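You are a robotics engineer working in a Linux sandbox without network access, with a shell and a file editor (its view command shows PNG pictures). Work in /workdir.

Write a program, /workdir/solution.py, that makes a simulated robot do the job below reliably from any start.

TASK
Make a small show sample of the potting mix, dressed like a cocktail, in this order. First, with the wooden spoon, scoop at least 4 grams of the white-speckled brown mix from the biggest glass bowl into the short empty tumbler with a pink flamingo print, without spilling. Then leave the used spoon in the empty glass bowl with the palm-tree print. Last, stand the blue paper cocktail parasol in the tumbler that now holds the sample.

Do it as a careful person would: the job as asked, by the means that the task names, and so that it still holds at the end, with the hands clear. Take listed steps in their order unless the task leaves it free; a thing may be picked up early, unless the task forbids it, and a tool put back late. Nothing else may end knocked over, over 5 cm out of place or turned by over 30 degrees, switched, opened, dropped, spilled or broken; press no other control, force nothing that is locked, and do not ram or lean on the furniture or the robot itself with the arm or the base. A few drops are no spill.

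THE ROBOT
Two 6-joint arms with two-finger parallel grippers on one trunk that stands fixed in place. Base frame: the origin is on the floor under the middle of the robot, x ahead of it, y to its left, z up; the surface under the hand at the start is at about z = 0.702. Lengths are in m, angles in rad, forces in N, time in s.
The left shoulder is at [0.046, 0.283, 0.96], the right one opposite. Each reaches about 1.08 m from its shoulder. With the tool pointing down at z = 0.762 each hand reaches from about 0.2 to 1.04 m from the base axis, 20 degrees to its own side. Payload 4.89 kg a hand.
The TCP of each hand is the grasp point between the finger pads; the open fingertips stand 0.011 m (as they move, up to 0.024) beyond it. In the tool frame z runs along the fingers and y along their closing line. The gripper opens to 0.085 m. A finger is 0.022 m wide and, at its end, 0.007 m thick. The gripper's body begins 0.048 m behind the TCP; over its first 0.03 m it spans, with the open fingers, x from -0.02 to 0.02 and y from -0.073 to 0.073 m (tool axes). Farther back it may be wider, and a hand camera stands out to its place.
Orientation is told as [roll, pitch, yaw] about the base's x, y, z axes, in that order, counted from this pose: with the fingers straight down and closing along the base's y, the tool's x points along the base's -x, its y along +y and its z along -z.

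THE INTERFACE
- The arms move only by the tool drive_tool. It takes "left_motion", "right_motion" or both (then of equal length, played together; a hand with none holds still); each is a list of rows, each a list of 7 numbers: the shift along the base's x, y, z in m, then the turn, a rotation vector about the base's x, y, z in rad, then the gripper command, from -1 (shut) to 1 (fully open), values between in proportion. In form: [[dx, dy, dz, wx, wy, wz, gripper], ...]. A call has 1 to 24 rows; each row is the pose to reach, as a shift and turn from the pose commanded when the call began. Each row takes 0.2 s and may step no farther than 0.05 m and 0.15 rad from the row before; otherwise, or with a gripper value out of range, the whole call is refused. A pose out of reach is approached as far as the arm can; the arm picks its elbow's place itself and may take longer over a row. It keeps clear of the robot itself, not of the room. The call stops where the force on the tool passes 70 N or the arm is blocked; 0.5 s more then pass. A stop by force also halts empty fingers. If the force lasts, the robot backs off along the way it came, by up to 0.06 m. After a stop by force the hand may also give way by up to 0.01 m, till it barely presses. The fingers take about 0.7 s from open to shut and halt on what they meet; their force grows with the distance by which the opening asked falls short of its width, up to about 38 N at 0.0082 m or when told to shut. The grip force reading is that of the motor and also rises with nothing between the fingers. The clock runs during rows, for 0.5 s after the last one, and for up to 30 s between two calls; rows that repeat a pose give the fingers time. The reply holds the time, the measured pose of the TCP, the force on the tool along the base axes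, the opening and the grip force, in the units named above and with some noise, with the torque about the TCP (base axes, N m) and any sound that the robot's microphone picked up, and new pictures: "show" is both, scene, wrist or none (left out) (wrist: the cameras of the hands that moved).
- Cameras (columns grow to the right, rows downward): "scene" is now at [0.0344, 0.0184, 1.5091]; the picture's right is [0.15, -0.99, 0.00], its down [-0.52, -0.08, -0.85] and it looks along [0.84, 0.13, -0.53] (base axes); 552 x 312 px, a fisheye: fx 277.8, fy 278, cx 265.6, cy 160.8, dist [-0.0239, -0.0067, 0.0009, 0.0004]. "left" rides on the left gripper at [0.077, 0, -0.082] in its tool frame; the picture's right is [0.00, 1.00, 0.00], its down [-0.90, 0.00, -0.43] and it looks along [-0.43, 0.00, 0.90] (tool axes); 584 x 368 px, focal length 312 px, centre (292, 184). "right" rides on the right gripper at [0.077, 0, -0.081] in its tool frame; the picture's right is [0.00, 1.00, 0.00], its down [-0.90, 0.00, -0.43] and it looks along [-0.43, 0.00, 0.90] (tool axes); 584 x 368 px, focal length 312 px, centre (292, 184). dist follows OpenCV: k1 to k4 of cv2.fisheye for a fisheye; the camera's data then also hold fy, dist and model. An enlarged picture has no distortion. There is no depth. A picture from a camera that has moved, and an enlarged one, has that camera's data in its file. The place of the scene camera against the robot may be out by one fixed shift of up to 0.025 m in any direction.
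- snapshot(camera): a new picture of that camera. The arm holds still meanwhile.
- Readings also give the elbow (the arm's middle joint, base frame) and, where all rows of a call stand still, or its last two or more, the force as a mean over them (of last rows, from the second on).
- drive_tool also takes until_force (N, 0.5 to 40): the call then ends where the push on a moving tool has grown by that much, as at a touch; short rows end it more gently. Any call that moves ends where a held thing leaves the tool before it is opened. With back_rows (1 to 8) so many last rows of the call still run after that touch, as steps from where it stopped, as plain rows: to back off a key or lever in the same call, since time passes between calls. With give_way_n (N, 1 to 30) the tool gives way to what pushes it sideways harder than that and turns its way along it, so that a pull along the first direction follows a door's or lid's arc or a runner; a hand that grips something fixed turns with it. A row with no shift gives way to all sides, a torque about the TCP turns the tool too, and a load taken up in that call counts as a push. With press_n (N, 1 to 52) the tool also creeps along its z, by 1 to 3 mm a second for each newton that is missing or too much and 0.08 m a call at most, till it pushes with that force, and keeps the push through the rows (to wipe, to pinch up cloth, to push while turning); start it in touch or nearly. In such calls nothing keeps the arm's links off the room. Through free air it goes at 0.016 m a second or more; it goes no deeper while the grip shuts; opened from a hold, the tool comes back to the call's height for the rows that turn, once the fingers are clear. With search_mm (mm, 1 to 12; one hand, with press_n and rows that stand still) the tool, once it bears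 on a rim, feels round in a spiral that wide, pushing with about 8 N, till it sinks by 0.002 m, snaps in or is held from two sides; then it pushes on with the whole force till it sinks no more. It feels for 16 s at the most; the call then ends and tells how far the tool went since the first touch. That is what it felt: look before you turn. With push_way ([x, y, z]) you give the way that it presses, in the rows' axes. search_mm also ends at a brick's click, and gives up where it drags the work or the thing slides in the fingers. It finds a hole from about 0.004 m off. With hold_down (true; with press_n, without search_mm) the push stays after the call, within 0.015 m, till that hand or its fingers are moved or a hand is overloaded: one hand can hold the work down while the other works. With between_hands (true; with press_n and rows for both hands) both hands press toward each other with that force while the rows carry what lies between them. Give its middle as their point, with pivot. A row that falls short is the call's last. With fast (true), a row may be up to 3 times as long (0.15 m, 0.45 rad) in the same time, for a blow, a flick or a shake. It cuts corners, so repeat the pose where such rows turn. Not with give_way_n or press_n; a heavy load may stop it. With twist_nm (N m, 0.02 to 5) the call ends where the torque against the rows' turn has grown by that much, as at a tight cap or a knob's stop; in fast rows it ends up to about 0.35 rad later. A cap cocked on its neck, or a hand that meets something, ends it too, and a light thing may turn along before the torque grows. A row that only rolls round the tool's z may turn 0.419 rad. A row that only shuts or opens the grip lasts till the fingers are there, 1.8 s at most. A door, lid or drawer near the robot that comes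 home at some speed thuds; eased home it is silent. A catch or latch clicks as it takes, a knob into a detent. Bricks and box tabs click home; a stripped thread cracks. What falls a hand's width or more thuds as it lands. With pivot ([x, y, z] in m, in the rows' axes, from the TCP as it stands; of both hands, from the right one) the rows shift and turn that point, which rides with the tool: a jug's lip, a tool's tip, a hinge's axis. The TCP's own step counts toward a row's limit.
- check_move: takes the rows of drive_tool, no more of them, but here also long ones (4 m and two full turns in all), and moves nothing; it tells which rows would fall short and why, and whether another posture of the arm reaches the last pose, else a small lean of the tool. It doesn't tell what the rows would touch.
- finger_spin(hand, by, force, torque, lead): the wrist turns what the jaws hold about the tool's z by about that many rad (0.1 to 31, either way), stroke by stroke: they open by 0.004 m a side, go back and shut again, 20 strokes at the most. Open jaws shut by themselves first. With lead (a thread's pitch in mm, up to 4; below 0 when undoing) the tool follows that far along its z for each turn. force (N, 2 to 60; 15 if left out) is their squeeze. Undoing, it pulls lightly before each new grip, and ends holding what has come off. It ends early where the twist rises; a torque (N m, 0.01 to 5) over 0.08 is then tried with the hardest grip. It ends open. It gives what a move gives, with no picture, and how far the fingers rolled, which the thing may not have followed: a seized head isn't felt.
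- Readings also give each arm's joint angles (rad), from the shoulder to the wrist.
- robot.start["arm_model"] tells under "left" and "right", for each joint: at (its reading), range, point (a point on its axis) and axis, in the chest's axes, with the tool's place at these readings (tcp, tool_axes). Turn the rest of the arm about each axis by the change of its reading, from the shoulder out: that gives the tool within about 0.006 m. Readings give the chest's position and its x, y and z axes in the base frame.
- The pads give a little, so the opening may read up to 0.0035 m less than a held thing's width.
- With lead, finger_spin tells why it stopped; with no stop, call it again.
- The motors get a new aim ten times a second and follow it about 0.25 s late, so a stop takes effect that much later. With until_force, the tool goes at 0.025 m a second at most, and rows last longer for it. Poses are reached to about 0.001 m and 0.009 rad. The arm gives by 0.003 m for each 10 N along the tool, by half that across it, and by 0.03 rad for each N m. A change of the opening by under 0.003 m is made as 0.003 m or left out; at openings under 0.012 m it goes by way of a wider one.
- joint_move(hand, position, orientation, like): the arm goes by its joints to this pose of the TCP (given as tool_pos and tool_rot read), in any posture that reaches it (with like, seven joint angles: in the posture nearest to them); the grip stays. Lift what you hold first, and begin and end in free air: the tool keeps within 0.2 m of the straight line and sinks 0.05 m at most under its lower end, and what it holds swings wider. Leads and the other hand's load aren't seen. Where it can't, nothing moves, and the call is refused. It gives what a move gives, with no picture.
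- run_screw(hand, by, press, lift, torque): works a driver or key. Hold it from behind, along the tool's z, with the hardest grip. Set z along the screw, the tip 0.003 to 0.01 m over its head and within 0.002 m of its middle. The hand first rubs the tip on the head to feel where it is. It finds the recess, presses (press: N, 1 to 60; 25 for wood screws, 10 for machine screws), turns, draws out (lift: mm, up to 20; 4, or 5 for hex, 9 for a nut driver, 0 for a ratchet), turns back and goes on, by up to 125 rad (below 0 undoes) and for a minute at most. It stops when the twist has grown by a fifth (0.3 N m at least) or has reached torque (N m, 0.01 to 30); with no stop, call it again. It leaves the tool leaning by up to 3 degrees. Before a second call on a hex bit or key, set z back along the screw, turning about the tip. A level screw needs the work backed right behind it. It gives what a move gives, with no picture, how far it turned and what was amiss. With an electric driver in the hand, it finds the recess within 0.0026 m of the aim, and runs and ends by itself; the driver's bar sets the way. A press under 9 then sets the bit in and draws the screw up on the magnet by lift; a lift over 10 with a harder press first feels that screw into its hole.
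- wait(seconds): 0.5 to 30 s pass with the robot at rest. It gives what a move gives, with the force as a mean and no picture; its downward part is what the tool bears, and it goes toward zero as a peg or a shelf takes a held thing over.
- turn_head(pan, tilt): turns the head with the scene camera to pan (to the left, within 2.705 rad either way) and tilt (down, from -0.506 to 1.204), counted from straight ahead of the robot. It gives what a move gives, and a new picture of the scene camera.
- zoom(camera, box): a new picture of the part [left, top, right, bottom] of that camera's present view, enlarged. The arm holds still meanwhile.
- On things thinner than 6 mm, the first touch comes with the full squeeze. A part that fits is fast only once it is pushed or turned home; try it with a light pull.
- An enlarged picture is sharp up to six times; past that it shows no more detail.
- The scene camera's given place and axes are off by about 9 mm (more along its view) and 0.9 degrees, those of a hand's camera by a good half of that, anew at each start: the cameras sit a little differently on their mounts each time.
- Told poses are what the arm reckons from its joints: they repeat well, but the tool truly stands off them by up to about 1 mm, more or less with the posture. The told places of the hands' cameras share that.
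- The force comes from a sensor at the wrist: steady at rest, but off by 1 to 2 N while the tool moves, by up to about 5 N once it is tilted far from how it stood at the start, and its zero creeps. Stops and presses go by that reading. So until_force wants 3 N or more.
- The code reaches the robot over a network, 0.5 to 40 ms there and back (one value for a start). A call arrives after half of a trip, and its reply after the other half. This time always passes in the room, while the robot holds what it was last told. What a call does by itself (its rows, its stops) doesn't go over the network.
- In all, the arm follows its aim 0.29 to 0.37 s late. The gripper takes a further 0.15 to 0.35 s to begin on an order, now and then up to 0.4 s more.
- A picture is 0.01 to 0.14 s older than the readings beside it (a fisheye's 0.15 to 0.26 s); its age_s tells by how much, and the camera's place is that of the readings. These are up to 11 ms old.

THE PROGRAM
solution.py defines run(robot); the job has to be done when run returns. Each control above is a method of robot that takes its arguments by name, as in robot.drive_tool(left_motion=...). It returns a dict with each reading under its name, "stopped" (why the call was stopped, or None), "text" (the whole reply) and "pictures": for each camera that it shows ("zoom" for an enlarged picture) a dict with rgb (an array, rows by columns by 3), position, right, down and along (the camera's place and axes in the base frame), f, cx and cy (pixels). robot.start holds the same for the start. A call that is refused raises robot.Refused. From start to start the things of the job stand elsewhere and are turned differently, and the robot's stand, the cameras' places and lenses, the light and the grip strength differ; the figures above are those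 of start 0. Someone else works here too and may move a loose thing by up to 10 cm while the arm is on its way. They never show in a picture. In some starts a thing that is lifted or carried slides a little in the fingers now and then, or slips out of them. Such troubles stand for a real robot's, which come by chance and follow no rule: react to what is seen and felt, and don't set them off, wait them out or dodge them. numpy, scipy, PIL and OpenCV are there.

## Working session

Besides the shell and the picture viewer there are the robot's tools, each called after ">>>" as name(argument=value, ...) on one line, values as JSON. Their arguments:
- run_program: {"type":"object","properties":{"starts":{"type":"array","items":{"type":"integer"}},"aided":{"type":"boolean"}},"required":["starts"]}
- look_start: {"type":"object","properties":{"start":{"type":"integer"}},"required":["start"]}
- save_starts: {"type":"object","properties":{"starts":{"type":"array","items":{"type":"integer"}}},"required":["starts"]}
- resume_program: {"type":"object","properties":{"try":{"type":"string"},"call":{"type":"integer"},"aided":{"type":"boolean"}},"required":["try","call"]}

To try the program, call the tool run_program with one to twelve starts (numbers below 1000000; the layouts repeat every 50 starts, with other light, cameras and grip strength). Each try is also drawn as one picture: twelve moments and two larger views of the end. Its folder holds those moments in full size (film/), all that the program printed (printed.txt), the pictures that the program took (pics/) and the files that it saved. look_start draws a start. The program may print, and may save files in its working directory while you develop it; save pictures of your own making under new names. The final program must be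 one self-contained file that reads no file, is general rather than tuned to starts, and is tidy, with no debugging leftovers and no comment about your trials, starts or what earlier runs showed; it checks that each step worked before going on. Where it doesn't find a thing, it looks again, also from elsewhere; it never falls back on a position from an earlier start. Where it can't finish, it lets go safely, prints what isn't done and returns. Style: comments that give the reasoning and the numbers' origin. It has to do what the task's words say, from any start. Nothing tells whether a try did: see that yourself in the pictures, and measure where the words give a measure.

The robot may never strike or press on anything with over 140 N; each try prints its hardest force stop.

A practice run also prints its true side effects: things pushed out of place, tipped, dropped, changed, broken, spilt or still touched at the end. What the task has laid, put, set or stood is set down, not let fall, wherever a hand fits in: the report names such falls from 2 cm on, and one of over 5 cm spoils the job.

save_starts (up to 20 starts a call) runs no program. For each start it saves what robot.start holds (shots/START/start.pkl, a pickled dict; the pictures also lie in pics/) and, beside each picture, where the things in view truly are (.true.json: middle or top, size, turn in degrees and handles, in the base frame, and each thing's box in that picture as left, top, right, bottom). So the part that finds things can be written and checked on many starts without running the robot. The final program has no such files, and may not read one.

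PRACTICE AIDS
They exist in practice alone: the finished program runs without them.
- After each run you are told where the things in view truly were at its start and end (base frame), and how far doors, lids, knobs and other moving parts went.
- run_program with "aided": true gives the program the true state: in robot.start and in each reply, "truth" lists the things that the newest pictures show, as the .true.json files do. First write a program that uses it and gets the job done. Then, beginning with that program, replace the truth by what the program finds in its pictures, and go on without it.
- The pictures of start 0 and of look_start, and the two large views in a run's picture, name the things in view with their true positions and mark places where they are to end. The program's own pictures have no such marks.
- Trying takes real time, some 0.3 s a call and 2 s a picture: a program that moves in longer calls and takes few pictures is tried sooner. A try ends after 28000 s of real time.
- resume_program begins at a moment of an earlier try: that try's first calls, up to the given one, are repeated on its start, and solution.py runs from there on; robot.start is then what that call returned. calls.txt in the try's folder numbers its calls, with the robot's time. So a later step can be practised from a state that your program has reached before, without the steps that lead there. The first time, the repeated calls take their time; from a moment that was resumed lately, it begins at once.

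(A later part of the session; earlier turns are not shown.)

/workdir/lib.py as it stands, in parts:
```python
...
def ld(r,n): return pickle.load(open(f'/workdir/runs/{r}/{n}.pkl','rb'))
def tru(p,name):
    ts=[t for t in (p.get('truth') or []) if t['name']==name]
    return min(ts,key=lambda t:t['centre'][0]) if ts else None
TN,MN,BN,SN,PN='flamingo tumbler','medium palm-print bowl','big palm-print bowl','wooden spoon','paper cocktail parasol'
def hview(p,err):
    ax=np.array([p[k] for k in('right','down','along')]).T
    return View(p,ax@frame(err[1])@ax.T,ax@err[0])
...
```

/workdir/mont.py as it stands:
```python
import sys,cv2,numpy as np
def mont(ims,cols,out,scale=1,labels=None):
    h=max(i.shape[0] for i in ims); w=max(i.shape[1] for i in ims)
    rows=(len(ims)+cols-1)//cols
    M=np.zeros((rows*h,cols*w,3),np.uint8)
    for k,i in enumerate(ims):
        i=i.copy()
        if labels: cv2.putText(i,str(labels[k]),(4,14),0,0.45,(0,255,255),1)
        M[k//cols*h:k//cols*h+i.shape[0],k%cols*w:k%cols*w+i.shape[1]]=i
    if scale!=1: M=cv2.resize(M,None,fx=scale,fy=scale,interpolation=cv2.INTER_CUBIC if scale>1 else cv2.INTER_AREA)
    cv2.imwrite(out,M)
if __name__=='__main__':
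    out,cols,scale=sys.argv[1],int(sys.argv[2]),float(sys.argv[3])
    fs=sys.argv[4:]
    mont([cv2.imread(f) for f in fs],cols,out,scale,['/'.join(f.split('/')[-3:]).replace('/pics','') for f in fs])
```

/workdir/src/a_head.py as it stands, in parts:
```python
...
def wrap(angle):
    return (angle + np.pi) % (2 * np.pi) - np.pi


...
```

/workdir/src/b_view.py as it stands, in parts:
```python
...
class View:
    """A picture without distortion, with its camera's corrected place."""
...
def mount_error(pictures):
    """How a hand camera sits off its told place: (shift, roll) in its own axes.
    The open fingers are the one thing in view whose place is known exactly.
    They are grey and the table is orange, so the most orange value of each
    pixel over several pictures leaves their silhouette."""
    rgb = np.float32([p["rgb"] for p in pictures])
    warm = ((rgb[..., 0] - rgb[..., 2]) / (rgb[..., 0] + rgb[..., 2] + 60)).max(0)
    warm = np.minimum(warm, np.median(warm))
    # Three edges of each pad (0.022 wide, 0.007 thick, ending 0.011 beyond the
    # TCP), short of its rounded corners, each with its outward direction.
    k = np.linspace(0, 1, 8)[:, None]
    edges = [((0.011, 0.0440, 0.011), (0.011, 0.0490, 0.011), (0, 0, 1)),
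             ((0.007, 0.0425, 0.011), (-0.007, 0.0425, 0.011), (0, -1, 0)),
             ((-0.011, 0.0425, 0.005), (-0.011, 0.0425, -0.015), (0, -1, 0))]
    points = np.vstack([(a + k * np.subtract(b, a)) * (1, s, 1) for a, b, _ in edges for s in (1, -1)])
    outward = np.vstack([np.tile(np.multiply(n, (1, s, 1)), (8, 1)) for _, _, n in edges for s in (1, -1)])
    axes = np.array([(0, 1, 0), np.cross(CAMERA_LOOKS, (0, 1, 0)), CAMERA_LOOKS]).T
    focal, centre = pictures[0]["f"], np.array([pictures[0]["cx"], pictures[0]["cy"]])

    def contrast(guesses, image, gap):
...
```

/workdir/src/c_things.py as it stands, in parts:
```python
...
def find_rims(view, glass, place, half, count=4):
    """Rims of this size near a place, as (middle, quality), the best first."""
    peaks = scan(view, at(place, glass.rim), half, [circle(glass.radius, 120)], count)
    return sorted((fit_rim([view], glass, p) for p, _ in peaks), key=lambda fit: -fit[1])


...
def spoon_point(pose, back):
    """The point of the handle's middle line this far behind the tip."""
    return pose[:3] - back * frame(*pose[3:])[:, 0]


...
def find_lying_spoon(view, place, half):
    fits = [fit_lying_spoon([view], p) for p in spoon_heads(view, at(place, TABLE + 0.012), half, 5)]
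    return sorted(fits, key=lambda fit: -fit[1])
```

```bash
cd /workdir && cat src/c_things.py lib.py t.py
```

```text
# ---------------------------------------------------------------- glassware

def circle(radius, count=72):
    """Points and tangents of a level circle about the origin."""
    angles = np.arange(count) * 2 * np.pi / count
    c, s = np.cos(angles), np.sin(angles)
    return radius * np.stack([c, s, 0 * c], -1), np.stack([-s, c, 0 * c], -1)


def fit_rim(views, glass, place):
    """Refine the middle of a rim. Gives it, and how much of the rim shows."""
    points, tangents = circle(glass.radius)
    best = at(place, glass.rim)
    for scale in (0.005, 0.0025):
        def score(middles):
            return np.mean([v.edges(middles[:, None] + points, tangents, scale).mean(1) for v in views], 0)
        best, quality = climb(score, best, [scale / 2, scale / 2, 0])
    return best, quality


def find_rims(view, glass, place, half, count=4):
    """Rims of this size near a place, as (middle, quality), the best first."""
    peaks = scan(view, at(place, glass.rim), half, [circle(glass.radius, 120)], count)
    return sorted((fit_rim([view], glass, p) for p, _ in peaks), key=lambda fit: -fit[1])


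# ---------------------------------------------------------------- spoon

# A spoon pose is (x, y, z of the tip, heading, pitch, roll). The tip lies on the
# handle's middle line, and the head's hollow faces up at zero roll.

def spoon_point(pose, back):
    """The point of the handle's middle line this far behind the tip."""
    return pose[:3] - back * frame(*pose[3:])[:, 0]


def spoon_outline(poses, eye, length=SPOON_LENGTH):
    """Silhouette points and tangents for many poses, seen from eye."""
    axes = frame(poses[:, 3], poses[:, 4], poses[:, 5])
    tip, along = poses[:, None, :3], axes[:, None, :, 0]
    a, b = SPOON_HEAD
    angles = np.linspace(-2.8, 2.8, 40)  # the neck takes the rest of the oval
    c, s = np.cos(angles), np.sin(angles)
    oval = np.stack([a * (c - 1), b * s, 0 * c + 0.002], -1) @ axes.transpose(0, 2, 1)
    points = [tip + oval]
    tangents = [unit(np.stack([-a * s, b * c, 0 * c], -1)) @ axes.transpose(0, 2, 1)]
    back = np.arange(0.09, length - 0.008, 0.01)[:, None]
    middle = tip - back * along
    # The handle widens from 0.011 at the neck to 0.013 at its end.
    side = unit(np.cross(along, middle - eye)) * (0.0049 + 0.0054 * back)
    for sign in (1, -1):
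        points.append(middle + sign * side)
        tangents.append(np.broadcast_to(along, middle.shape))
    return np.concatenate(points, 1), np.concatenate(tangents, 1)


def spoon_match(views, poses, scale, length=SPOON_LENGTH):
    return np.mean([v.edges(*spoon_outline(poses, v.eye, length), scale).mean(1) for v in views], 0)


def lying_spoon(guesses):
    """Poses from (x, y, heading) of the spoon's middle on the table. The head
    is deeper than the handle, so the tip rests a little higher."""
    x, y, heading = np.atleast_2d(guesses).T
    half = SPOON_LENGTH / 2
    return np.stack([x + half * np.cos(heading), y + half * np.sin(heading), 0 * x + TABLE + 0.011,
                     heading, 0 * x - deg(1), 0 * x], -1)


def fit_lying_spoon(views, pose):
    best = np.array([*spoon_point(pose, SPOON_LENGTH / 2)[:2], pose[3]])
    for scale in (0.005, 0.002):
        best, quality = climb(lambda g: spoon_match(views, lying_spoon(g), scale),
                              best, [scale / 2, scale / 2, scale * 4])
    return lying_spoon(best)[0], quality


def spoon_heads(view, middle, half, count):
    """Rough poses of what looks like the spoon's head and neck on a plane."""
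    headings = np.arange(0, 2 * np.pi, deg(7.5))
    poses = np.array([[*(SPOON_HEAD[0] * level(h)), h, 0, 0] for h in headings])
    shapes = list(zip(*spoon_outline(poses, 10 * UP, 0.14)))
    return [poses[k] + np.r_[place, 0, 0, 0] for place, k in scan(view, middle, half, shapes, count)]


def find_lying_spoon(view, place, half):
    fits = [fit_lying_spoon([view], p) for p in spoon_heads(view, at(place, TABLE + 0.012), half, 5)]
    return sorted(fits, key=lambda fit: -fit[1])


import glob,pickle,time,sys
exec(''.join(open(f).read() for f in sorted(glob.glob('/workdir/src/[a-y]_*.py'))))
from mont import mont
def ld(r,n): return pickle.load(open(f'/workdir/runs/{r}/{n}.pkl','rb'))
def tru(p,name):
    ts=[t for t in (p.get('truth') or []) if t['name']==name]
    return min(ts,key=lambda t:t['centre'][0]) if ts else None
TN,MN,BN,SN,PN='flamingo tumbler','medium palm-print bowl','big palm-print bowl','wooden spoon','paper cocktail parasol'
def hview(p,err):
    ax=np.array([p[k] for k in('right','down','along')]).T
    return View(p,ax@frame(err[1])@ax.T,ax@err[0])
def draw(v,P,im=None,col=(0,255,0),s=1):
    im=cv2.resize(np.uint8(v.rgb[:,:,::-1]),None,fx=s,fy=s,interpolation=cv2.INTER_CUBIC) if im is None else im
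    for u in v.project(np.asarray(P).reshape(-1,3))*s:
        if np.abs(u).max()<5000: cv2.circle(im,(int(u[0]),int(u[1])),1,col,-1)
    return im
np.set_printoptions(suppress=True,linewidth=200,precision=3)
from lib import *
E=[]
for k in range(20):
    s=pickle.load(open(f'shots/{k}/start.pkl','rb'))
    for h in('left','right'):
        e=mount_error([s['pictures'][h]]); E.append([*(e[0]*1000),np.degrees(e[1]),s['pictures'][h]['f']])
E=np.array(E); print(np.round(E[:14],1).T); print(np.median(E,0),E.mean(0),E.std(0))
# head camera, raw
for r in ['019_start3','019_start9','019_start60','019_start111']:
    n,f=ld(r,'hnear'),ld(r,'hfar'); out=[]
    for p,g,name,c0,half in((f,BIG,BN,(0.8,-0.02),0.3),(f,EMPTY,MN,(0.8,-0.02),0.3),(n,EMPTY,MN,(0.45,-0.05),0.3),(n,TUMBLER,TN,(0.45,-0.05),0.3),(f,SMALL,'small palm-print bowl',(0.8,-0.02),0.3)):
        c=np.array(tru(dict(truth=p['all']),name)['centre']); F=find_rims(View(p),g,c0,half)
        out.append('%s %s q %.2f %.2f %.2f'%(g.name[:3],np.round((F[0][0]-c)[:2]*1000),F[0][1],F[1][1],F[2][1]))
    t=tru(dict(truth=n['all']),SN); F=find_lying_spoon(View(n),(0.45,-0.05),0.3)
    out.append('S %s %.1f q %.2f %.2f'%(np.round((spoon_point(F[0][0],0.1495)-t['centre'])[:2]*1000),np.degrees(wrap(F[0][0][3]-deg(t['yaw']))),F[0][1],F[1][1]))
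    print(r,' | '.join(out))
```

```bash
cd /workdir && cat base.py ex8h.py ex13.py
```

```text
import numpy as np, cv2, pickle
from scipy.spatial.transform import Rotation as Rot, Slerp
from scipy.interpolate import PchipInterpolator
R0=np.diag([-1.,1.,-1.])
D=np.radians
def rpy2R(r): return Rot.from_euler('xyz',r).as_matrix()@R0
def R2rpy(R): return Rot.from_matrix(R@R0.T).as_euler('xyz')
def unit(v): v=np.array(v,float); return v/np.linalg.norm(v)
def Rz(a): return Rot.from_euler('z',a).as_matrix()
def Ry(a): return Rot.from_euler('y',a).as_matrix()
def Rx(a): return Rot.from_euler('x',a).as_matrix()
CAM_P=np.array([0.077,0,-0.082]); CAM_A=np.array([-0.432,0,0.902])
def gcmd(w): return float(np.clip(w/0.085*2-1,-1,1))
class Bot:
    def __init__(s,robot):
        s.r=robot; s.last=robot.start
        s.g={h:(1. if s.last[h+'_opening']>0.08 else -1. if s.last[h+'_finger_force']>10 else gcmd(s.last[h+'_opening'])) for h in ('left','right')}
        s.cmd={h:s.pose(h) for h in ('left','right')}
    def pose(s,h): return np.array(s.last[h+'_tool_pos']),rpy2R(s.last[h+'_tool_rot'])
    def play(s,h,poses,g=None,verbose=False,**kw):
        if g is not None: s.g[h]=g
        for i in range(0,len(poses),24):
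            p0,Ra=s.cmd[h]
            rows=[[*map(float,p-p0),*map(float,Rot.from_matrix(R@Ra.T).as_rotvec()),s.g[h]] for p,R in poses[i:i+24]]
            s.last=s.r.drive_tool(**{h+'_motion':rows},**kw)
            s.cmd[h]=poses[i:i+24][-1]
            if s.last['stopped'] or 'out of reach' in s.last['text']:
                print('STOP',s.last['stopped'],[l for l in s.last['text'].split('\n') if 'reach' in l]); s.cmd[h]=s.pose(h); break
        if verbose: s.rep(h)
        return s.last
    def rep(s,h,tag=''):
        L=s.last; print(tag,'t',L['time_s'],L[h+'_tool_pos'],L[h+'_tool_rot'],'F',L[h+'_contact_force'],'T',L[h+'_ft_torque'],'o',L[h+'_opening'],L[h+'_finger_force'],'err',np.round(s.pose(h)[0]-s.cmd[h][0],4))
    def go(s,h,p,R=None,g=None,step=0.045,rstep=0.14,ease=False,hold=0,**kw):
        p=np.array(p,float); p0,Ra=s.cmd[h]
        if R is None: R=Ra
        d=p-p0; w=Rot.from_matrix(R@Ra.T).as_rotvec()
        n=max(1,int(np.ceil((1.57 if ease else 1)*max(np.linalg.norm(d)/step,np.linalg.norm(w)/rstep))))
        u=np.arange(1,n+1)/n
        if ease: u=(1-np.cos(np.pi*u))/2
        u=np.r_[u,np.ones(hold)]
        return s.play(h,[(p0+d*k,Rot.from_rotvec(w*k).as_matrix()@Ra) for k in u],g,**kw)
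    def grip(s,h,g,n=4): return s.play(h,[s.cmd[h]]*n,g)
    def keep(s,name,pic):
        pickle.dump(pic,open(name+'.pkl','wb')); cv2.imwrite(name+'.png',pic['rgb'][:,:,::-1])
    def snap(s,cam,name):
        r=s.r.snapshot(camera=cam); pic=r['pictures'][cam]; pic['truth']=r.get('truth'); pic['state']={k:v for k,v in r.items() if k not in('pictures','truth')}; pic['last']={k:v for k,v in s.last.items() if k not in('pictures','truth')}; s.keep(name,pic); s.truth=r.get('truth'); return pic
    def zoom(s,cam,box,name):
        r=s.r.zoom(camera=cam,box=[int(b) for b in box]); pic=r['pictures']['zoom']; pic['truth']=r.get('truth'); pic['last']={k:v for k,v in s.last.items() if k not in('pictures','truth')}; s.keep(name,pic); s.truth=r.get('truth'); return pic
    def look(s,h,target,dist,rpy):
        R=rpy2R(rpy); p=np.array(target)-R@(CAM_P+CAM_A*dist)
        return s.go(h,p,R)
def proj(pic,P):
    d=np.array(P)-pic['position']; z=d@pic['along']; x=d@pic['right']/z; y=d@pic['down']/z
    if pic.get('model')=='fisheye':
        r=np.hypot(x,y)+1e-9; t=np.arctan(r); k=pic['dist']; s=t*(1+k[0]*t**2+k[1]*t**4+k[2]*t**6+k[3]*t**8)/r; x,y=x*s,y*s
    return np.stack([pic['cx']+pic['f']*x,pic['cy']+pic.get('fy',pic['f'])*y],-1)
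def truth(tr,name):
    return [t for t in tr if t['name']==name]
H=dict(L=0.222,A=D(28),PAD=0.0235)
def tool(tip,h,th,roll=0):
    L,A,PAD=H['L'],H['A'],H['PAD']; S=Rz(h)@Ry(th)@Rx(roll); R=S@Ry(-A)@R0
    return np.array(tip)-S[:,0]*L-R[:,2]*PAD,R
def near(tr,name,p): return np.array(min(truth(tr,name),key=lambda t:np.linalg.norm(np.array(t['centre'][:2])-p))['centre'])
class Lost(Exception): pass
class LB(Bot):
    held=None; tag=''; prev=None; pos={}
    def play(s,h,poses,g=None,**kw):
        for i in range(0,len(poses),12):
            Bot.play(s,h,poses[i:i+12],g,**kw); s.log()
            if s.last['stopped']: break
        if s.last['stopped'] and 'left the tool' in s.last['stopped']: raise Lost()
        return s.last
    def log(s):
        tr=s.last['truth']
        for t in tr:
            c=np.array(t['centre']); k=t['name']+('2' if t['name']=='flamingo tumbler' and c[0]>0.8 else '')
            if k in s.pos and np.linalg.norm(c-s.pos[k])>0.006 and not(s.held and s.held[1]==t['name']): print('MOVED',k,s.tag,s.last['time_s'],np.round((c-s.pos[k])*1000))
            s.pos[k]=c
        if s.held:
            h,n=s.held; t=truth(tr,n)[0]; p,R=s.pose(h)
            if h=='right':
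                A,PAD=H['A'],H['PAD']; S=R@R0@Ry(A); c=S.T@(np.array(t['centre'])-p-R[:,2]*PAD)*1000; e=S.T@(np.array(t['handles'][0])-p-R[:,2]*PAD)*1000
                sl=(c[2]-e[2])/(c[0]-e[0]); v=np.array([c[0]+149.5,c[2]-sl*c[0],np.degrees(np.arctan(sl)),c[1]])
            else: v=R.T@(np.array(t['centre'])-p)*1000
            if s.prev is None or np.abs(v-s.prev).max()>2: print(' ',s.tag,s.last['time_s'],np.round(v,0),s.last[h+'_opening'],s.last[h+'_finger_force']); s.prev=v
def spath(b,W,n,**kw):
    W=np.array(W,float); t=np.linspace(0,1,len(W))
    while True:
        u=np.arange(0,n+1)/n; u=(1-np.cos(np.pi*u))/2
        P=[tool(q[:3],*D(q[3:])) for q in PchipInterpolator(t,W)(u)]
        if all(np.linalg.norm(a[0]-c[0])<0.048 and Rot.from_matrix(a[1]@c[1].T).magnitude()<0.14 for a,c in zip(P,P[1:])): break
        n+=2
    return b.play('right',P[1:],**kw)
def campic(b,cam):
    if cam=='scene': return b.head
    p,R=b.pose(cam); q=dict(b.r.start['pictures'][cam]); q.update(position=p+R@CAM_P,right=R[:,1],along=R@CAM_A,down=np.cross(R@CAM_A,R[:,1])); return q
def zat(b,cam,P,half,name):
    q=campic(b,cam); c=proj(q,np.array(P,float)); s=q['f']*half/np.linalg.norm(P-np.array(q['position'])); h,w=q['rgb'].shape[:2]
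    box=np.clip([c[0]-s,c[1]-s,c[0]+s,c[1]+s],0,[w,h,w,h])
    tr=b.last['truth']; pic=b.zoom(cam,box,name); pic['all']=tr; pic['H']=dict(H); b.keep(name,pic); return pic
def all_truth(b):
    b.last=dict(b.last); r=b.r.snapshot(camera='scene'); b.last['truth']=r['truth']
def run(robot):
    b=LB(robot); b.pos={}; b.log=lambda:None
    def cam(h,c,rpy):
        R=rpy2R(rpy); b.go(h,np.array(c)-R@CAM_P,R)
    b.go('left',[0.40,0.45,1.12],R0); b.go('right',[0.40,-0.45,1.12],R0)
    b.last=robot.turn_head(pan=0,tilt=0.85); b.head=b.last['pictures']['scene']; b.head['truth']=b.last['truth']; b.keep('head',b.head)
    K={}
    def get(n):
        for t in (b.last.get('truth') or [])+(getattr(b,'truth',None) or [])*0:
            if not(t['name']=='flamingo tumbler' and t['centre'][0]>0.8): K[t['name']]=t
        return np.array(K[n]['centre'])
    g=lambda n:get(n)*[1,1,0]
    TN,MN,BN,SN,PN='flamingo tumbler','medium palm-print bowl','big palm-print bowl','wooden spoon','paper cocktail parasol'
    zat(b,'scene',np.array([0.45,-0.05,0.74]),0.27,'hnear'); zat(b,'scene',np.array([0.8,-0.02,0.76]),0.3,'hfar')
    cam('right',[0.38,-0.10,1.22],[0,0.25,0]); b.snap('right','v1')
    cam('right',[0.64,-0.08,1.22],[0,-0.05,0]); b.snap('right','v2')
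    cam('right',g(BN)+[-0.16,0,1.08],[0,0,0]); b.snap('right','cB')
    cam('right',g(MN)+[-0.07,0,1.08],[0,0.15,0]); b.snap('right','cM')
    cam('right',g(TN)+[-0.02,0,1.05],[0,0.25,0]); b.snap('right','cT')
    cam('right',g(SN)+[-0.03,0,1.06],[0,0.25,0]); b.snap('right','cS')
    H.update(L=0.222,A=D(28),PAD=0.0235)
    for k in range(3):
        c=get(SN); h=D(K[SN]['yaw']); u=np.array([np.cos(h),np.sin(h),0]); tip=np.array([*c[:2],0.708])+u*0.1495
        p,R=tool(tip,h,0)
        b.go('right',p+[0,0,0.16],R,g=gcmd(0.028)); b.snap('right','s1')
        b.go('right',p+[0,0,0.085]); b.snap('right','s2'); zat(b,'scene',get(SN),0.22,'hs2')
        if np.linalg.norm(get(SN)-c)>0.003: continue
        b.go('right',p+[0,0,0.018],step=0.02); b.snap('right','s3')
        if np.linalg.norm(get(SN)-c)<0.003: break
        b.go('right',p+[0,0,0.16])
    b.go('right',p); b.grip('right',-1); b.go('right',p+[0,0,0.2],step=0.03); b.snap('right','lifted'); all_truth(b)
    def frame():
        B=g(BN); hd=np.degrees(np.arctan2(B[1]+0.283,B[0]-0.046))+5; u=np.array([np.cos(D(hd)),np.sin(D(hd)),0])
        return B,hd,u,lambda r,z,th,ro=0:[*(B+u*r+[0,0,z]),hd,th,ro]
    B,hd,u,w=frame(); b.go('right',*tool(B+u*0.05+[0,0,0.90],D(hd),0)); zat(b,'scene',B+[0,0,0.8],0.16,'hB'); b.snap('right','oB')
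    B,hd,u,w=frame(); spath(b,[w(0.05,0.90,0),w(0.055,0.80,15),w(0.055,0.762,20)],14)
    b.grip('right',gcmd(0.03)); b.go('right',b.cmd['right'][0]+[0,0,0.03]); H.update(L=0.145,A=D(36),PAD=0.008)
    p,R=tool(B+u*0.055+[0,0,0.759],D(hd),D(21))
    b.go('right',p-R[:,2]*0.04,R); b.snap('right','oL'); zat(b,'scene',B+[0,0,0.8],0.16,'hL'); b.go('right',p,R,step=0.02); b.grip('right',-1)
    spath(b,[w(0.055,0.759,21),w(0.04,0.80,28),w(-0.003,0.795,40)],10)
    W=[(-0.003,0.795,40),(-0.003,0.778,40),(0.027,0.746,36),(0.048,0.741,31),(0.064,0.751,24),(0.07,0.772,17),(0.062,0.80,8),(0.05,0.83,0)]
    spath(b,[w(*q) for q in W],36); zat(b,'scene',B+u*0.02+[0,0,0.83],0.08,'hload0')
    spath(b,[w(0.05,0.83,0),w(0.05,0.83,5,18),w(0.05,0.83,5,-18),w(0.05,0.83,0)],20); zat(b,'scene',B+u*0.02+[0,0,0.83],0.08,'hload1'); all_truth(b)
    T=g(TN); v=np.array([np.cos(D(120)),np.sin(D(120)),0]); tumb=lambda r,z,th:[*(T+v*r+[0,0,0.787+z]),120,th,0]
    spath(b,[w(0.05,0.83,0),w(0.03,0.86,-3)],4); spath(b,[w(0.03,0.86,-3),tumb(-0.05,0.06,-3)],24); zat(b,'scene',T+[0,0,0.77],0.13,'hT0'); T=g(TN)
    spath(b,[tumb(-0.05,0.06,-3),tumb(0.028,0.04,0),tumb(0.028,0.018,3)],10); zat(b,'scene',T-v*0.03+[0,0,0.78],0.10,'hT1'); b.snap('right','oT1')
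    W=[tumb(0.028,0.018,3),tumb(0.024,0.0,20),tumb(0.018,-0.01,30),tumb(0.014,-0.018,40),tumb(0.010,-0.024,50),tumb(0.006,-0.028,60),tumb(0.001,-0.03,70),tumb(-0.004,-0.032,82)]
    spath(b,W,48); zat(b,'scene',T+[0,0,0.78],0.08,'hT2')
    spath(b,[W[-1],tumb(-0.006,0.02,80),tumb(0.025,0.03,20)],16); zat(b,'scene',T+[0,0,0.78],0.08,'hT3'); b.snap('right','oT3'); all_truth(b)
    M=g(MN); hm=25; um=np.array([np.cos(D(hm)),np.sin(D(hm)),0]); m=lambda r,z,th:[*(M+um*r+[0,0,z]),hm,th,0]
    spath(b,[tumb(0.025,0.03,20),tumb(0.025,0.07,25)],4); spath(b,[tumb(0.025,0.07,25),m(0.03,0.83,36)],16); zat(b,'scene',T+[0,0,0.74],0.07,'hcnt'); zat(b,'scene',M+[0,0,0.77],0.14,'hM'); b.snap('right','oM'); M=g(MN)
    spath(b,[m(0.03,0.83,36),m(0.045,0.74,36),m(0.047,0.716,36)],14); print('rel',get(SN),K[SN]['tilt'],b.last['right_contact_force'])
    b.grip('right',gcmd(0.028)); print('rest',get(SN),K[SN]['tilt'],g(MN)-M); b.go('right',b.cmd['right'][0]+[0,0,0.12]); b.go('right',[0.40,-0.45,1.12],R0,g=1); zat(b,'scene',M+[-0.04,0,0.77],0.18,'hM2')
    R=rpy2R([0,0.3,0]); b.go('left',T+[0,0,0.73]-R@(CAM_P+CAM_A*0.27),R); b.snap('left','cnt'); zat(b,'left',T+[0,0,0.72],0.05,'cntz')
    cam('left',[0.66,0.17,1.2],[0,-0.1,0]); b.snap('left','v3'); P=get(PN)
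    ax=unit([-0.465,-0.04,0.884]); R=rpy2R([0,-D(28),0])
    for k in range(3):
        P=get(PN); Kn=P+ax*0.05
        b.go('left',Kn-R[:,2]*0.13,R,g=gcmd(0.02)); b.snap('left','k0'); zat(b,'left',Kn,0.045,'k0z')
        b.go('left',Kn-R[:,2]*(0.024+0.015),step=0.02); zat(b,'left',Kn,0.04,'k1z')
        if np.linalg.norm(get(PN)-P)<0.002: break
    b.go('left',Kn-R[:,2]*(0.024-0.0065),step=0.005); zat(b,'left',Kn,0.04,'k2z'); b.grip('left',-1); b.snap('left','k3')
    b.go('left',b.cmd['left'][0]-R[:,2]*0.115,step=0.02); b.snap('left','k4'); all_truth(b); T=g(TN)
    b.go('left',T+[0,0,0.94],R0); b.snap('left','k5'); zat(b,'scene',T+[0,0,0.82],0.12,'hk5'); T=g(TN)
    b.go('left',T+[0,0,0.712+0.1+0.0175+0.005],step=0.02); b.grip('left',gcmd(0.03)); b.go('left',T+[-0.0,0,0.97]); b.snap('left','k9'); b.go('left',[0.40,0.45,1.12],R0,g=1); zat(b,'scene',T+[0,0,0.76],0.12,'hk9')
    robot.turn_head(pan=2.5,tilt=-0.4)
```

View /workdir/start0/pics/000_scene.png

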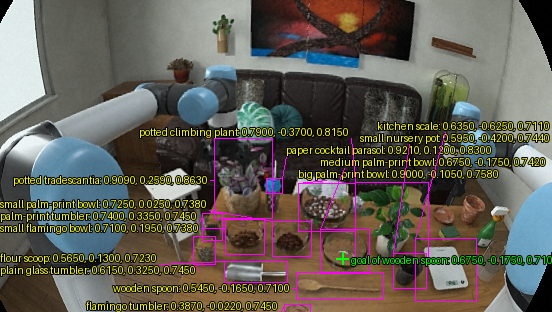

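```bash
cd /workdir && python3 mont.py view/a.png 3 1 runs/019_start60/{hnear,hfar,hB,hload1,hT0,hT3}.png && sed -i "s/dict(truth=p\['all'\])/ld(r,'head')/; s/dict(truth=n\['all'\])/ld(r,'head')/" t.py && python3 t.py
```

```text
[[ -2.7   3.1   6.9   1.6   3.2  -3.1   0.1  -1.5  -4.4   3.2   0.9   3.3   0.    0.6]
 [ 10.3  -0.6  -2.5   1.6  -0.6  -1.7  10.8  -6.8   7.8  -5.2   1.   -1.7  -1.4  -2.1]
 [ -5.7  -1.4   2.6   3.9  -5.3  -0.1   2.5   1.4 -16.9  10.4  -0.4  -5.1   0.4   0.5]
 [ -0.6  -0.5  -0.3  -1.3   3.2   0.    0.6   0.5  -0.5  -0.3  -0.6  -1.6   0.    0.2]
 [311.6 311.6 311.6 311.6 311.6 311.6 311.6 311.6 311.6 311.6 311.6 311.6 311.6 311.6]]
[  0.05   -1.263   0.15    0.    311.6  ] [  0.104  -0.648  -0.207   0.035 311.6  ] [3.307 4.292 5.732 0.806 0.   ]Traceback (most recent call last):
  File "/workdir/t.py", line 12, in <module>
    c=np.array(tru(ld(r,'head'),name)['centre']); F=find_rims(View(p),g,c0,half)
               ~~~~~~~~~~~~~~~~~~~~~~^^^^^^^^^^
TypeError: 'NoneType' object is not subscriptable
```

View /workdir/view/a.png

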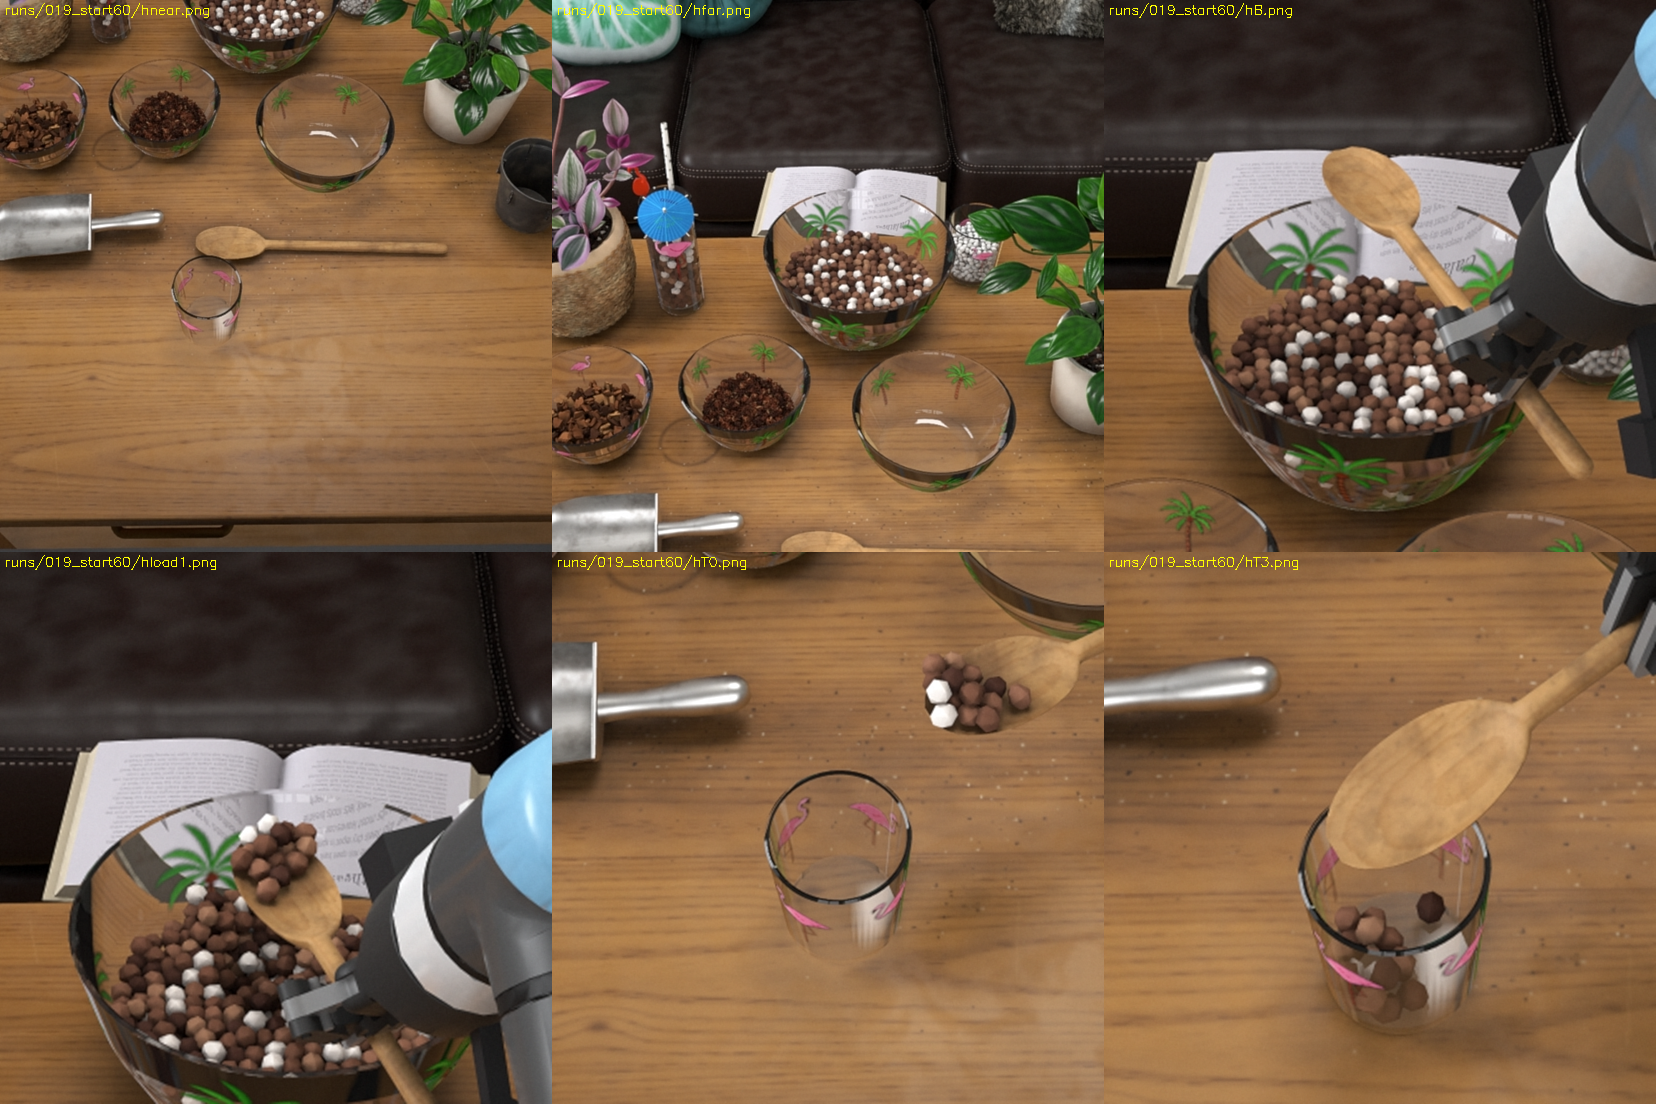

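```bash
cd /workdir && python3 - <<'E'
from lib import *
for n in('head','hnear','hfar','cB'):
    p=ld('019_start60',n); print(n,[t['name'] for t in (p.get('truth') or [])])
p=ld('019_start60','head'); print(p['truth'][0]); print({k:v for k,v in p.items() if k not in('rgb','truth')})
s=pickle.load(open('shots/0/start.pkl','rb')); print(s.keys())
E
ls runs/019_start60 | head -100 | tr '\n' ' '; cat tab.py; cat kin.py | head -50
```

```text
head ['wooden spoon', 'big palm-print bowl', 'flamingo tumbler', 'medium palm-print bowl', 'paper cocktail parasol', 'small nursery pot', 'plain glass tumbler', 'kitchen scale tare button']
hnear ['wooden spoon', 'big palm-print bowl', 'flamingo tumbler', 'medium palm-print bowl', 'paper cocktail parasol', 'small nursery pot', 'plain glass tumbler', 'kitchen scale tare button']
hfar ['wooden spoon', 'big palm-print bowl', 'flamingo tumbler', 'medium palm-print bowl', 'paper cocktail parasol', 'small nursery pot', 'plain glass tumbler', 'kitchen scale tare button']
cB ['wooden spoon', 'big palm-print bowl', 'flamingo tumbler', 'medium palm-print bowl', 'paper cocktail parasol', 'spotted paper straw', 'small palm-print bowl', 'flamingo stirrer', 'tall flamingo glass', 'flamingo tumbler', 'potted climbing plant', 'small flamingo bowl', 'plain glass tumbler', 'potted tradescantia', 'flour scoop']
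{'name': 'wooden spoon', 'centre': [0.495, -0.115, 0.71], 'size': [0.299, 0.048, 0.016], 'yaw': 88.0, 'tilt': 0, 'foot_top_z': [0.702, 0.718], 'handles': [[0.492, -0.175, 0.708]]}
{'position': array([ 0.017, -0.   ,  1.476]), 'right': array([-0.002, -1.   ,  0.   ]), 'down': array([-0.751,  0.002, -0.66 ]), 'along': array([ 0.66 , -0.001, -0.751]), 'f': 277.8, 'cx': 265.6, 'cy': 160.8, 'fy': 278.0, 'dist': array([-0.024, -0.007,  0.001,  0.   ]), 'model': 'fisheye', 'age_s': 0.17}
dict_keys(['stopped', 'text', 'time_s', 'left_tool_pos', 'left_tool_rot', 'left_contact_force', 'left_ft_torque', 'left_opening', 'left_finger_force', 'left_joint angles', 'left_elbow', 'right_tool_pos', 'right_tool_rot', 'right_contact_force', 'right_ft_torque', 'right_opening', 'right_finger_force', 'right_joint angles', 'right_elbow', 'chest position', 'chest axes', 'head pan, tilt', 'pictures', 'arm_model'])
cB.pkl cB.png cM.pkl cM.png cS.pkl cS.png cT.pkl cT.png calls.txt cnt.pkl cnt.png cntz.pkl cntz.png film film.png hB.pkl hB.png hL.pkl hL.png hM.pkl hM.png hM2.pkl hM2.png hT0.pkl hT0.png hT1.pkl hT1.png hT2.pkl hT2.png hT3.pkl hT3.png hcnt.pkl hcnt.png head.pkl head.png hfar.pkl hfar.png hk5.pkl hk5.png hk9.pkl hk9.png hload0.pkl hload0.png hload1.pkl hload1.png hnear.pkl hnear.png hs2.pkl hs2.png k0.pkl k0.png k0z.pkl k0z.png k1z.pkl k1z.png k2z.pkl k2z.png k3.pkl k3.png k4.pkl k4.png k5.pkl k5.png k9.pkl k9.png lifted.pkl lifted.png oB.pkl oB.png oL.pkl oL.png oM.pkl oM.png oT1.pkl oT1.png oT3.pkl oT3.png pics printed.txt s1.pkl s1.png s2.pkl s2.png s3.pkl s3.png solution.py v1.pkl v1.png v2.pkl v2.png v3.pkl v3.png import json,glob,sys,pickle,collections
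T=collections.defaultdict(list)
for s in range(20):
    seen={}
    for c in ['scene','left','right']:
        for t in json.load(open(f'shots/{s}/pics/000_{c}.true.json'))['things']:
            seen[(t['name'],tuple(t['centre']))]=t
    for k,t in seen.items(): T[t['name']].append((s,t))
for n,l in T.items():
    print(n,l[0][1]['size'])
    if n in sys.argv[1:] or len(sys.argv)==1:
        for s,t in l: print('   ',s,t['centre'],t['size'],t['yaw'],t['tilt'],t['foot_top_z'],t.get('handles',''))
import numpy as np,pickle
from scipy.spatial.transform import Rotation as Rot
from base import *
M=pickle.load(open('shots/0/start.pkl','rb'))['arm_model']
CH=np.array([0,0,0.96]); J=[0,1,3,4,5,6]
def fk(h,q):
    m=M[h]; R=np.eye(3); t=np.zeros(3); pts=[];ax=[]
    for k,j in enumerate(J):
        a=unit(m['axis'][j]); p=np.array(m['point'][j])
        pts.append(R@p+t+CH); ax.append(R@a)
        Rj=Rot.from_rotvec(a*(q[k]-m['at'][j])).as_matrix()
        t=t+R@(p-Rj@p); R=R@Rj
    return R@np.array(m['tcp'])+t+CH, R@np.array(m['tool_axes']).T, np.array(pts),np.array(ax)
def ik(h,p,R,q=None):
    m=M[h]; lo,hi=np.array(m['range'])[J].T
    q=np.array(m['at'])[J] if q is None else q.copy()
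    for it in range(100):
        p0,Ra,pts,ax=fk(h,q)
        e=np.r_[p-p0,0.3*Rot.from_matrix(R@Ra.T).as_rotvec()]
        if np.linalg.norm(e)<1e-4: break
        Jm=np.vstack([np.cross(ax,p0-pts).T,0.3*ax.T])
        dq=Jm.T@np.linalg.solve(Jm@Jm.T+1e-4*np.eye(6),e)
        q=np.clip(q+dq*min(1,0.25/np.abs(dq).max()),lo,hi)
    return q,np.linalg.norm(e)
def Rz(a): return Rot.from_euler('z',a).as_matrix()
def Ry(a): return Rot.from_euler('y',a).as_matrix()
def Rx(a): return Rot.from_euler('x',a).as_matrix()
def tool(tip,h,th,L,a):
    S=Rz(h)@Ry(th); R=S@Ry(-a)@R0
    return np.array(tip)-S[:,0]*L-R[:,2]*0.015,R
if __name__=='__main__':
    d=np.radians
    for B in [(0.95,-0.006),(0.95,-0.106),(0.85,-0.106)]:
      for L,a in [(0.16,30),(0.2,20),(0.2,30),(0.24,15),(0.24,20),(0.24,30)]:
        for h in [0,15,30]:
            u=np.array([np.cos(d(h)),np.sin(d(h)),0]); out=[]
            for r,z,th in [(-0.04,0.84,45),(-0.04,0.77,45),(-0.0,0.74,38),(0.05,0.74,27),(0.08,0.77,18),(0.08,0.84,0)]:
                p,R=tool(np.array([*B,z])+u*r,d(h),d(th),L,d(a)); q,e=ik('right',p,R)
                out.append('%.2f'%q[2] if e<1e-3 else 'X%.0f'%(e*1000))
            print(B,L,a,h,out)
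```

```bash
cd /workdir && python3 - <<'E'
import re
s=open('src/b_view.py').read()
s=s.replace("""    # Three edges of each pad (0.022 wide, 0.007 thick, ending 0.011 beyond the
    # TCP), short of its rounded corners, each with its outward direction.""","""    # Three edges of each pad (0.022 wide, 0.007 thick, ending 0.011 beyond the
    # TCP, its corners rounded off by 0.001), each with its outward direction.""")
s=s.replace("((0.011, 0.0440, 0.011), (0.011, 0.0490, 0.011), (0, 0, 1))","((0.010, 0.0440, 0.0098), (0.010, 0.0490, 0.0098), (0, 0, 1))")
open('src/b_view.py','w').write(s)
E
cat > t.py <<'E'
from lib import *
R=['012_start2','012_start6','012_start7','012_start8','019_start3','019_start9','019_start60','019_start111']
for r in R:
    P={n:ld(r,n) for n in('cB','cM','cT','cS')}
    err=mount_error(list(P.values())); out=[]
    for n,g,name in(('cB',BIG,BN),('cM',EMPTY,MN),('cT',TUMBLER,TN)):
        c=np.array(tru(P[n],name)['centre']); F=find_rims(hview(P[n],err),g,c,0.1)
        out.append('%s %s q %.2f'%(n,np.round((F[0][0]-c)[:2]*1000,1),F[0][1]))
    t=tru(P['cS'],SN); F=find_lying_spoon(hview(P['cS'],err),t['centre'],0.2)
    out.append('S %s %.1f q %.2f'%(np.round((spoon_point(F[0][0],0.1495)-t['centre'])[:2]*1000,1),np.degrees(wrap(F[0][0][3]-deg(t['yaw']))),F[0][1]))
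    print(r,np.round(err[0]*1000,1),' | '.join(out))
for r in R[4:]:
    n,f=ld(r,'hnear'),ld(r,'hfar'); out=[]; H=ld(r,'head')
    for p,g,name,c0,half in((f,BIG,BN,(0.8,-0.02),0.3),(f,EMPTY,MN,(0.8,-0.02),0.3),(n,EMPTY,MN,(0.45,-0.05),0.3),(n,TUMBLER,TN,(0.45,-0.05),0.3)):
        t0=time.time();c=np.array(tru(H,name)['centre']); F=find_rims(View(p),g,c0,half)
        out.append('%s %s q %.2f %.2f %.2f'%(g.name[:3],np.round((F[0][0]-c)[:2]*1000),F[0][1],F[1][1],F[2][1]))
    t=tru(H,SN); t0=time.time(); F=find_lying_spoon(View(n),(0.45,-0.05),0.3)
    out.append('S %s %.1f q %.2f %.2f'%(np.round((spoon_point(F[0][0],0.1495)-t['centre'])[:2]*1000),np.degrees(wrap(F[0][0][3]-deg(t['yaw']))),F[0][1],F[1][1]))
    print(r,' | '.join(out),'%.1fs'%(time.time()-t0))
E
python3 t.py
```

```text
012_start2 [-3.9 -0.2 -0.5] cB [-2.8 -0.2] q 0.48 | cM [-2.5 -1.2] q 0.68 | cT [-1.7 -0.8] q 0.67 | S [-2.  -1.6] 0.1 q 0.55
012_start6 [ 0.8 -0.3  2. ] cB [-1.7  2. ] q 0.55 | cM [-1.7  0.6] q 0.69 | cT [-1.4  0.3] q 0.66 | S [-1.7  0.1] 0.2 q 0.58
012_start7 [-8.2 -2.3  5.6] cB [-1.5 -0.6] q 0.49 | cM [-1.2 -0.5] q 0.72 | cT [-0.3 -0.6] q 0.69 | S [-0.3  0.1] 0.3 q 0.57
012_start8 [4.3 5.  3.9] cB [-0.8  0.9] q 0.52 | cM [ 0.  -0.3] q 0.70 | cT [ 0.8 -0.2] q 0.64 | S [1.1 1. ] 0.3 q 0.55
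019_start3 [ 1.6 -2.4 11.1] cB [0.9 1.8] q 0.61 | cM [0.5 0.3] q 0.70 | cT [1.5 0.6] q 0.63 | S [1.2 0.2] 0.4 q 0.51
019_start9 [ 3.8  2.3 -4.3] cB [0.6 0.5] q 0.58 | cM [ 1.1 -0.5] q 0.70 | cT [1.7 0.3] q 0.61 | S [ 1.3 -0.1] 0.1 q 0.55
019_start60 [-3.3  1.4  1.6] cB [-0.9 -0.3] q 0.59 | cM [-0.6 -0.9] q 0.69 | cT [-0.5 -0.5] q 0.64 | S [-0.7 -0.6] -0.1 q 0.58
019_start111 [-0.8 -3.1  4.8] cB [-0.6  1.7] q 0.55 | cM [-0.3  0.8] q 0.69 | cT [-0.2  1.1] q 0.63 | S [0.2 0.6] -0.0 q 0.56
019_start3 big [-35. -18.] q 0.30 0.19 0.17 | emp [-26. -21.] q 0.54 0.29 0.25 | emp [-26. -21.] q 0.56 0.28 0.25 | tum [-20. -24.] q 0.68 0.34 0.26 | S [-29. -26.] -1.2 q 0.48 0.31 0.7s
019_start9 big [12. -3.] q 0.50 0.31 0.25 | emp [10. -6.] q 0.64 0.33 0.26 | emp [ 9. -5.] q 0.65 0.26 0.24 | tum [ 6. -7.] q 0.71 0.37 0.24 | S [ 1. -5.] -2.5 q 0.60 0.30 0.8s
019_start60 big [-35.  -1.] q 0.37 0.22 0.20 | emp [-24.   2.] q 0.53 0.26 0.25 | emp [-24.   2.] q 0.54 0.27 0.25 | tum [-22.  -2.] q 0.54 0.36 0.36 | S [-22.  -2.] 1.1 q 0.57 0.28 0.8s
019_start111 big [-11.  14.] q 0.49 0.20 0.20 | emp [-4. 13.] q 0.58 0.26 0.25 | emp [-4. 14.] q 0.58 0.26 0.24 | tum [0. 9.] q 0.68 0.41 0.33 | S [-9. 12.] -2.1 q 0.53 0.30 0.8s
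```

```bash
cd /workdir && ls runs/012_start2 | grep png | tr '\n' ' '; python3 mont.py view/a.png 4 0.72 runs/019_start{3,60,111}/cntz.png runs/019_start60/cnt.png runs/019_start60/{k0,k0z,k1z,k2z,hL,oL,hM,oM,hT1,oT1,hk5,hk9}.png
```

```text
above.png after.png cB.png cM.png cS.png cT.png cnt.png cntz.png film.png gripped.png head.png k0.png k1.png k1z.png k2z.png k3z.png k4.png k5.png k8.png k9.png lifted.png loaded.png low.png m1.png m2.png own0.png own6.png p0.png p0w.png p6.png shed.png v1.png v1z.png v2.png v3.png 
```

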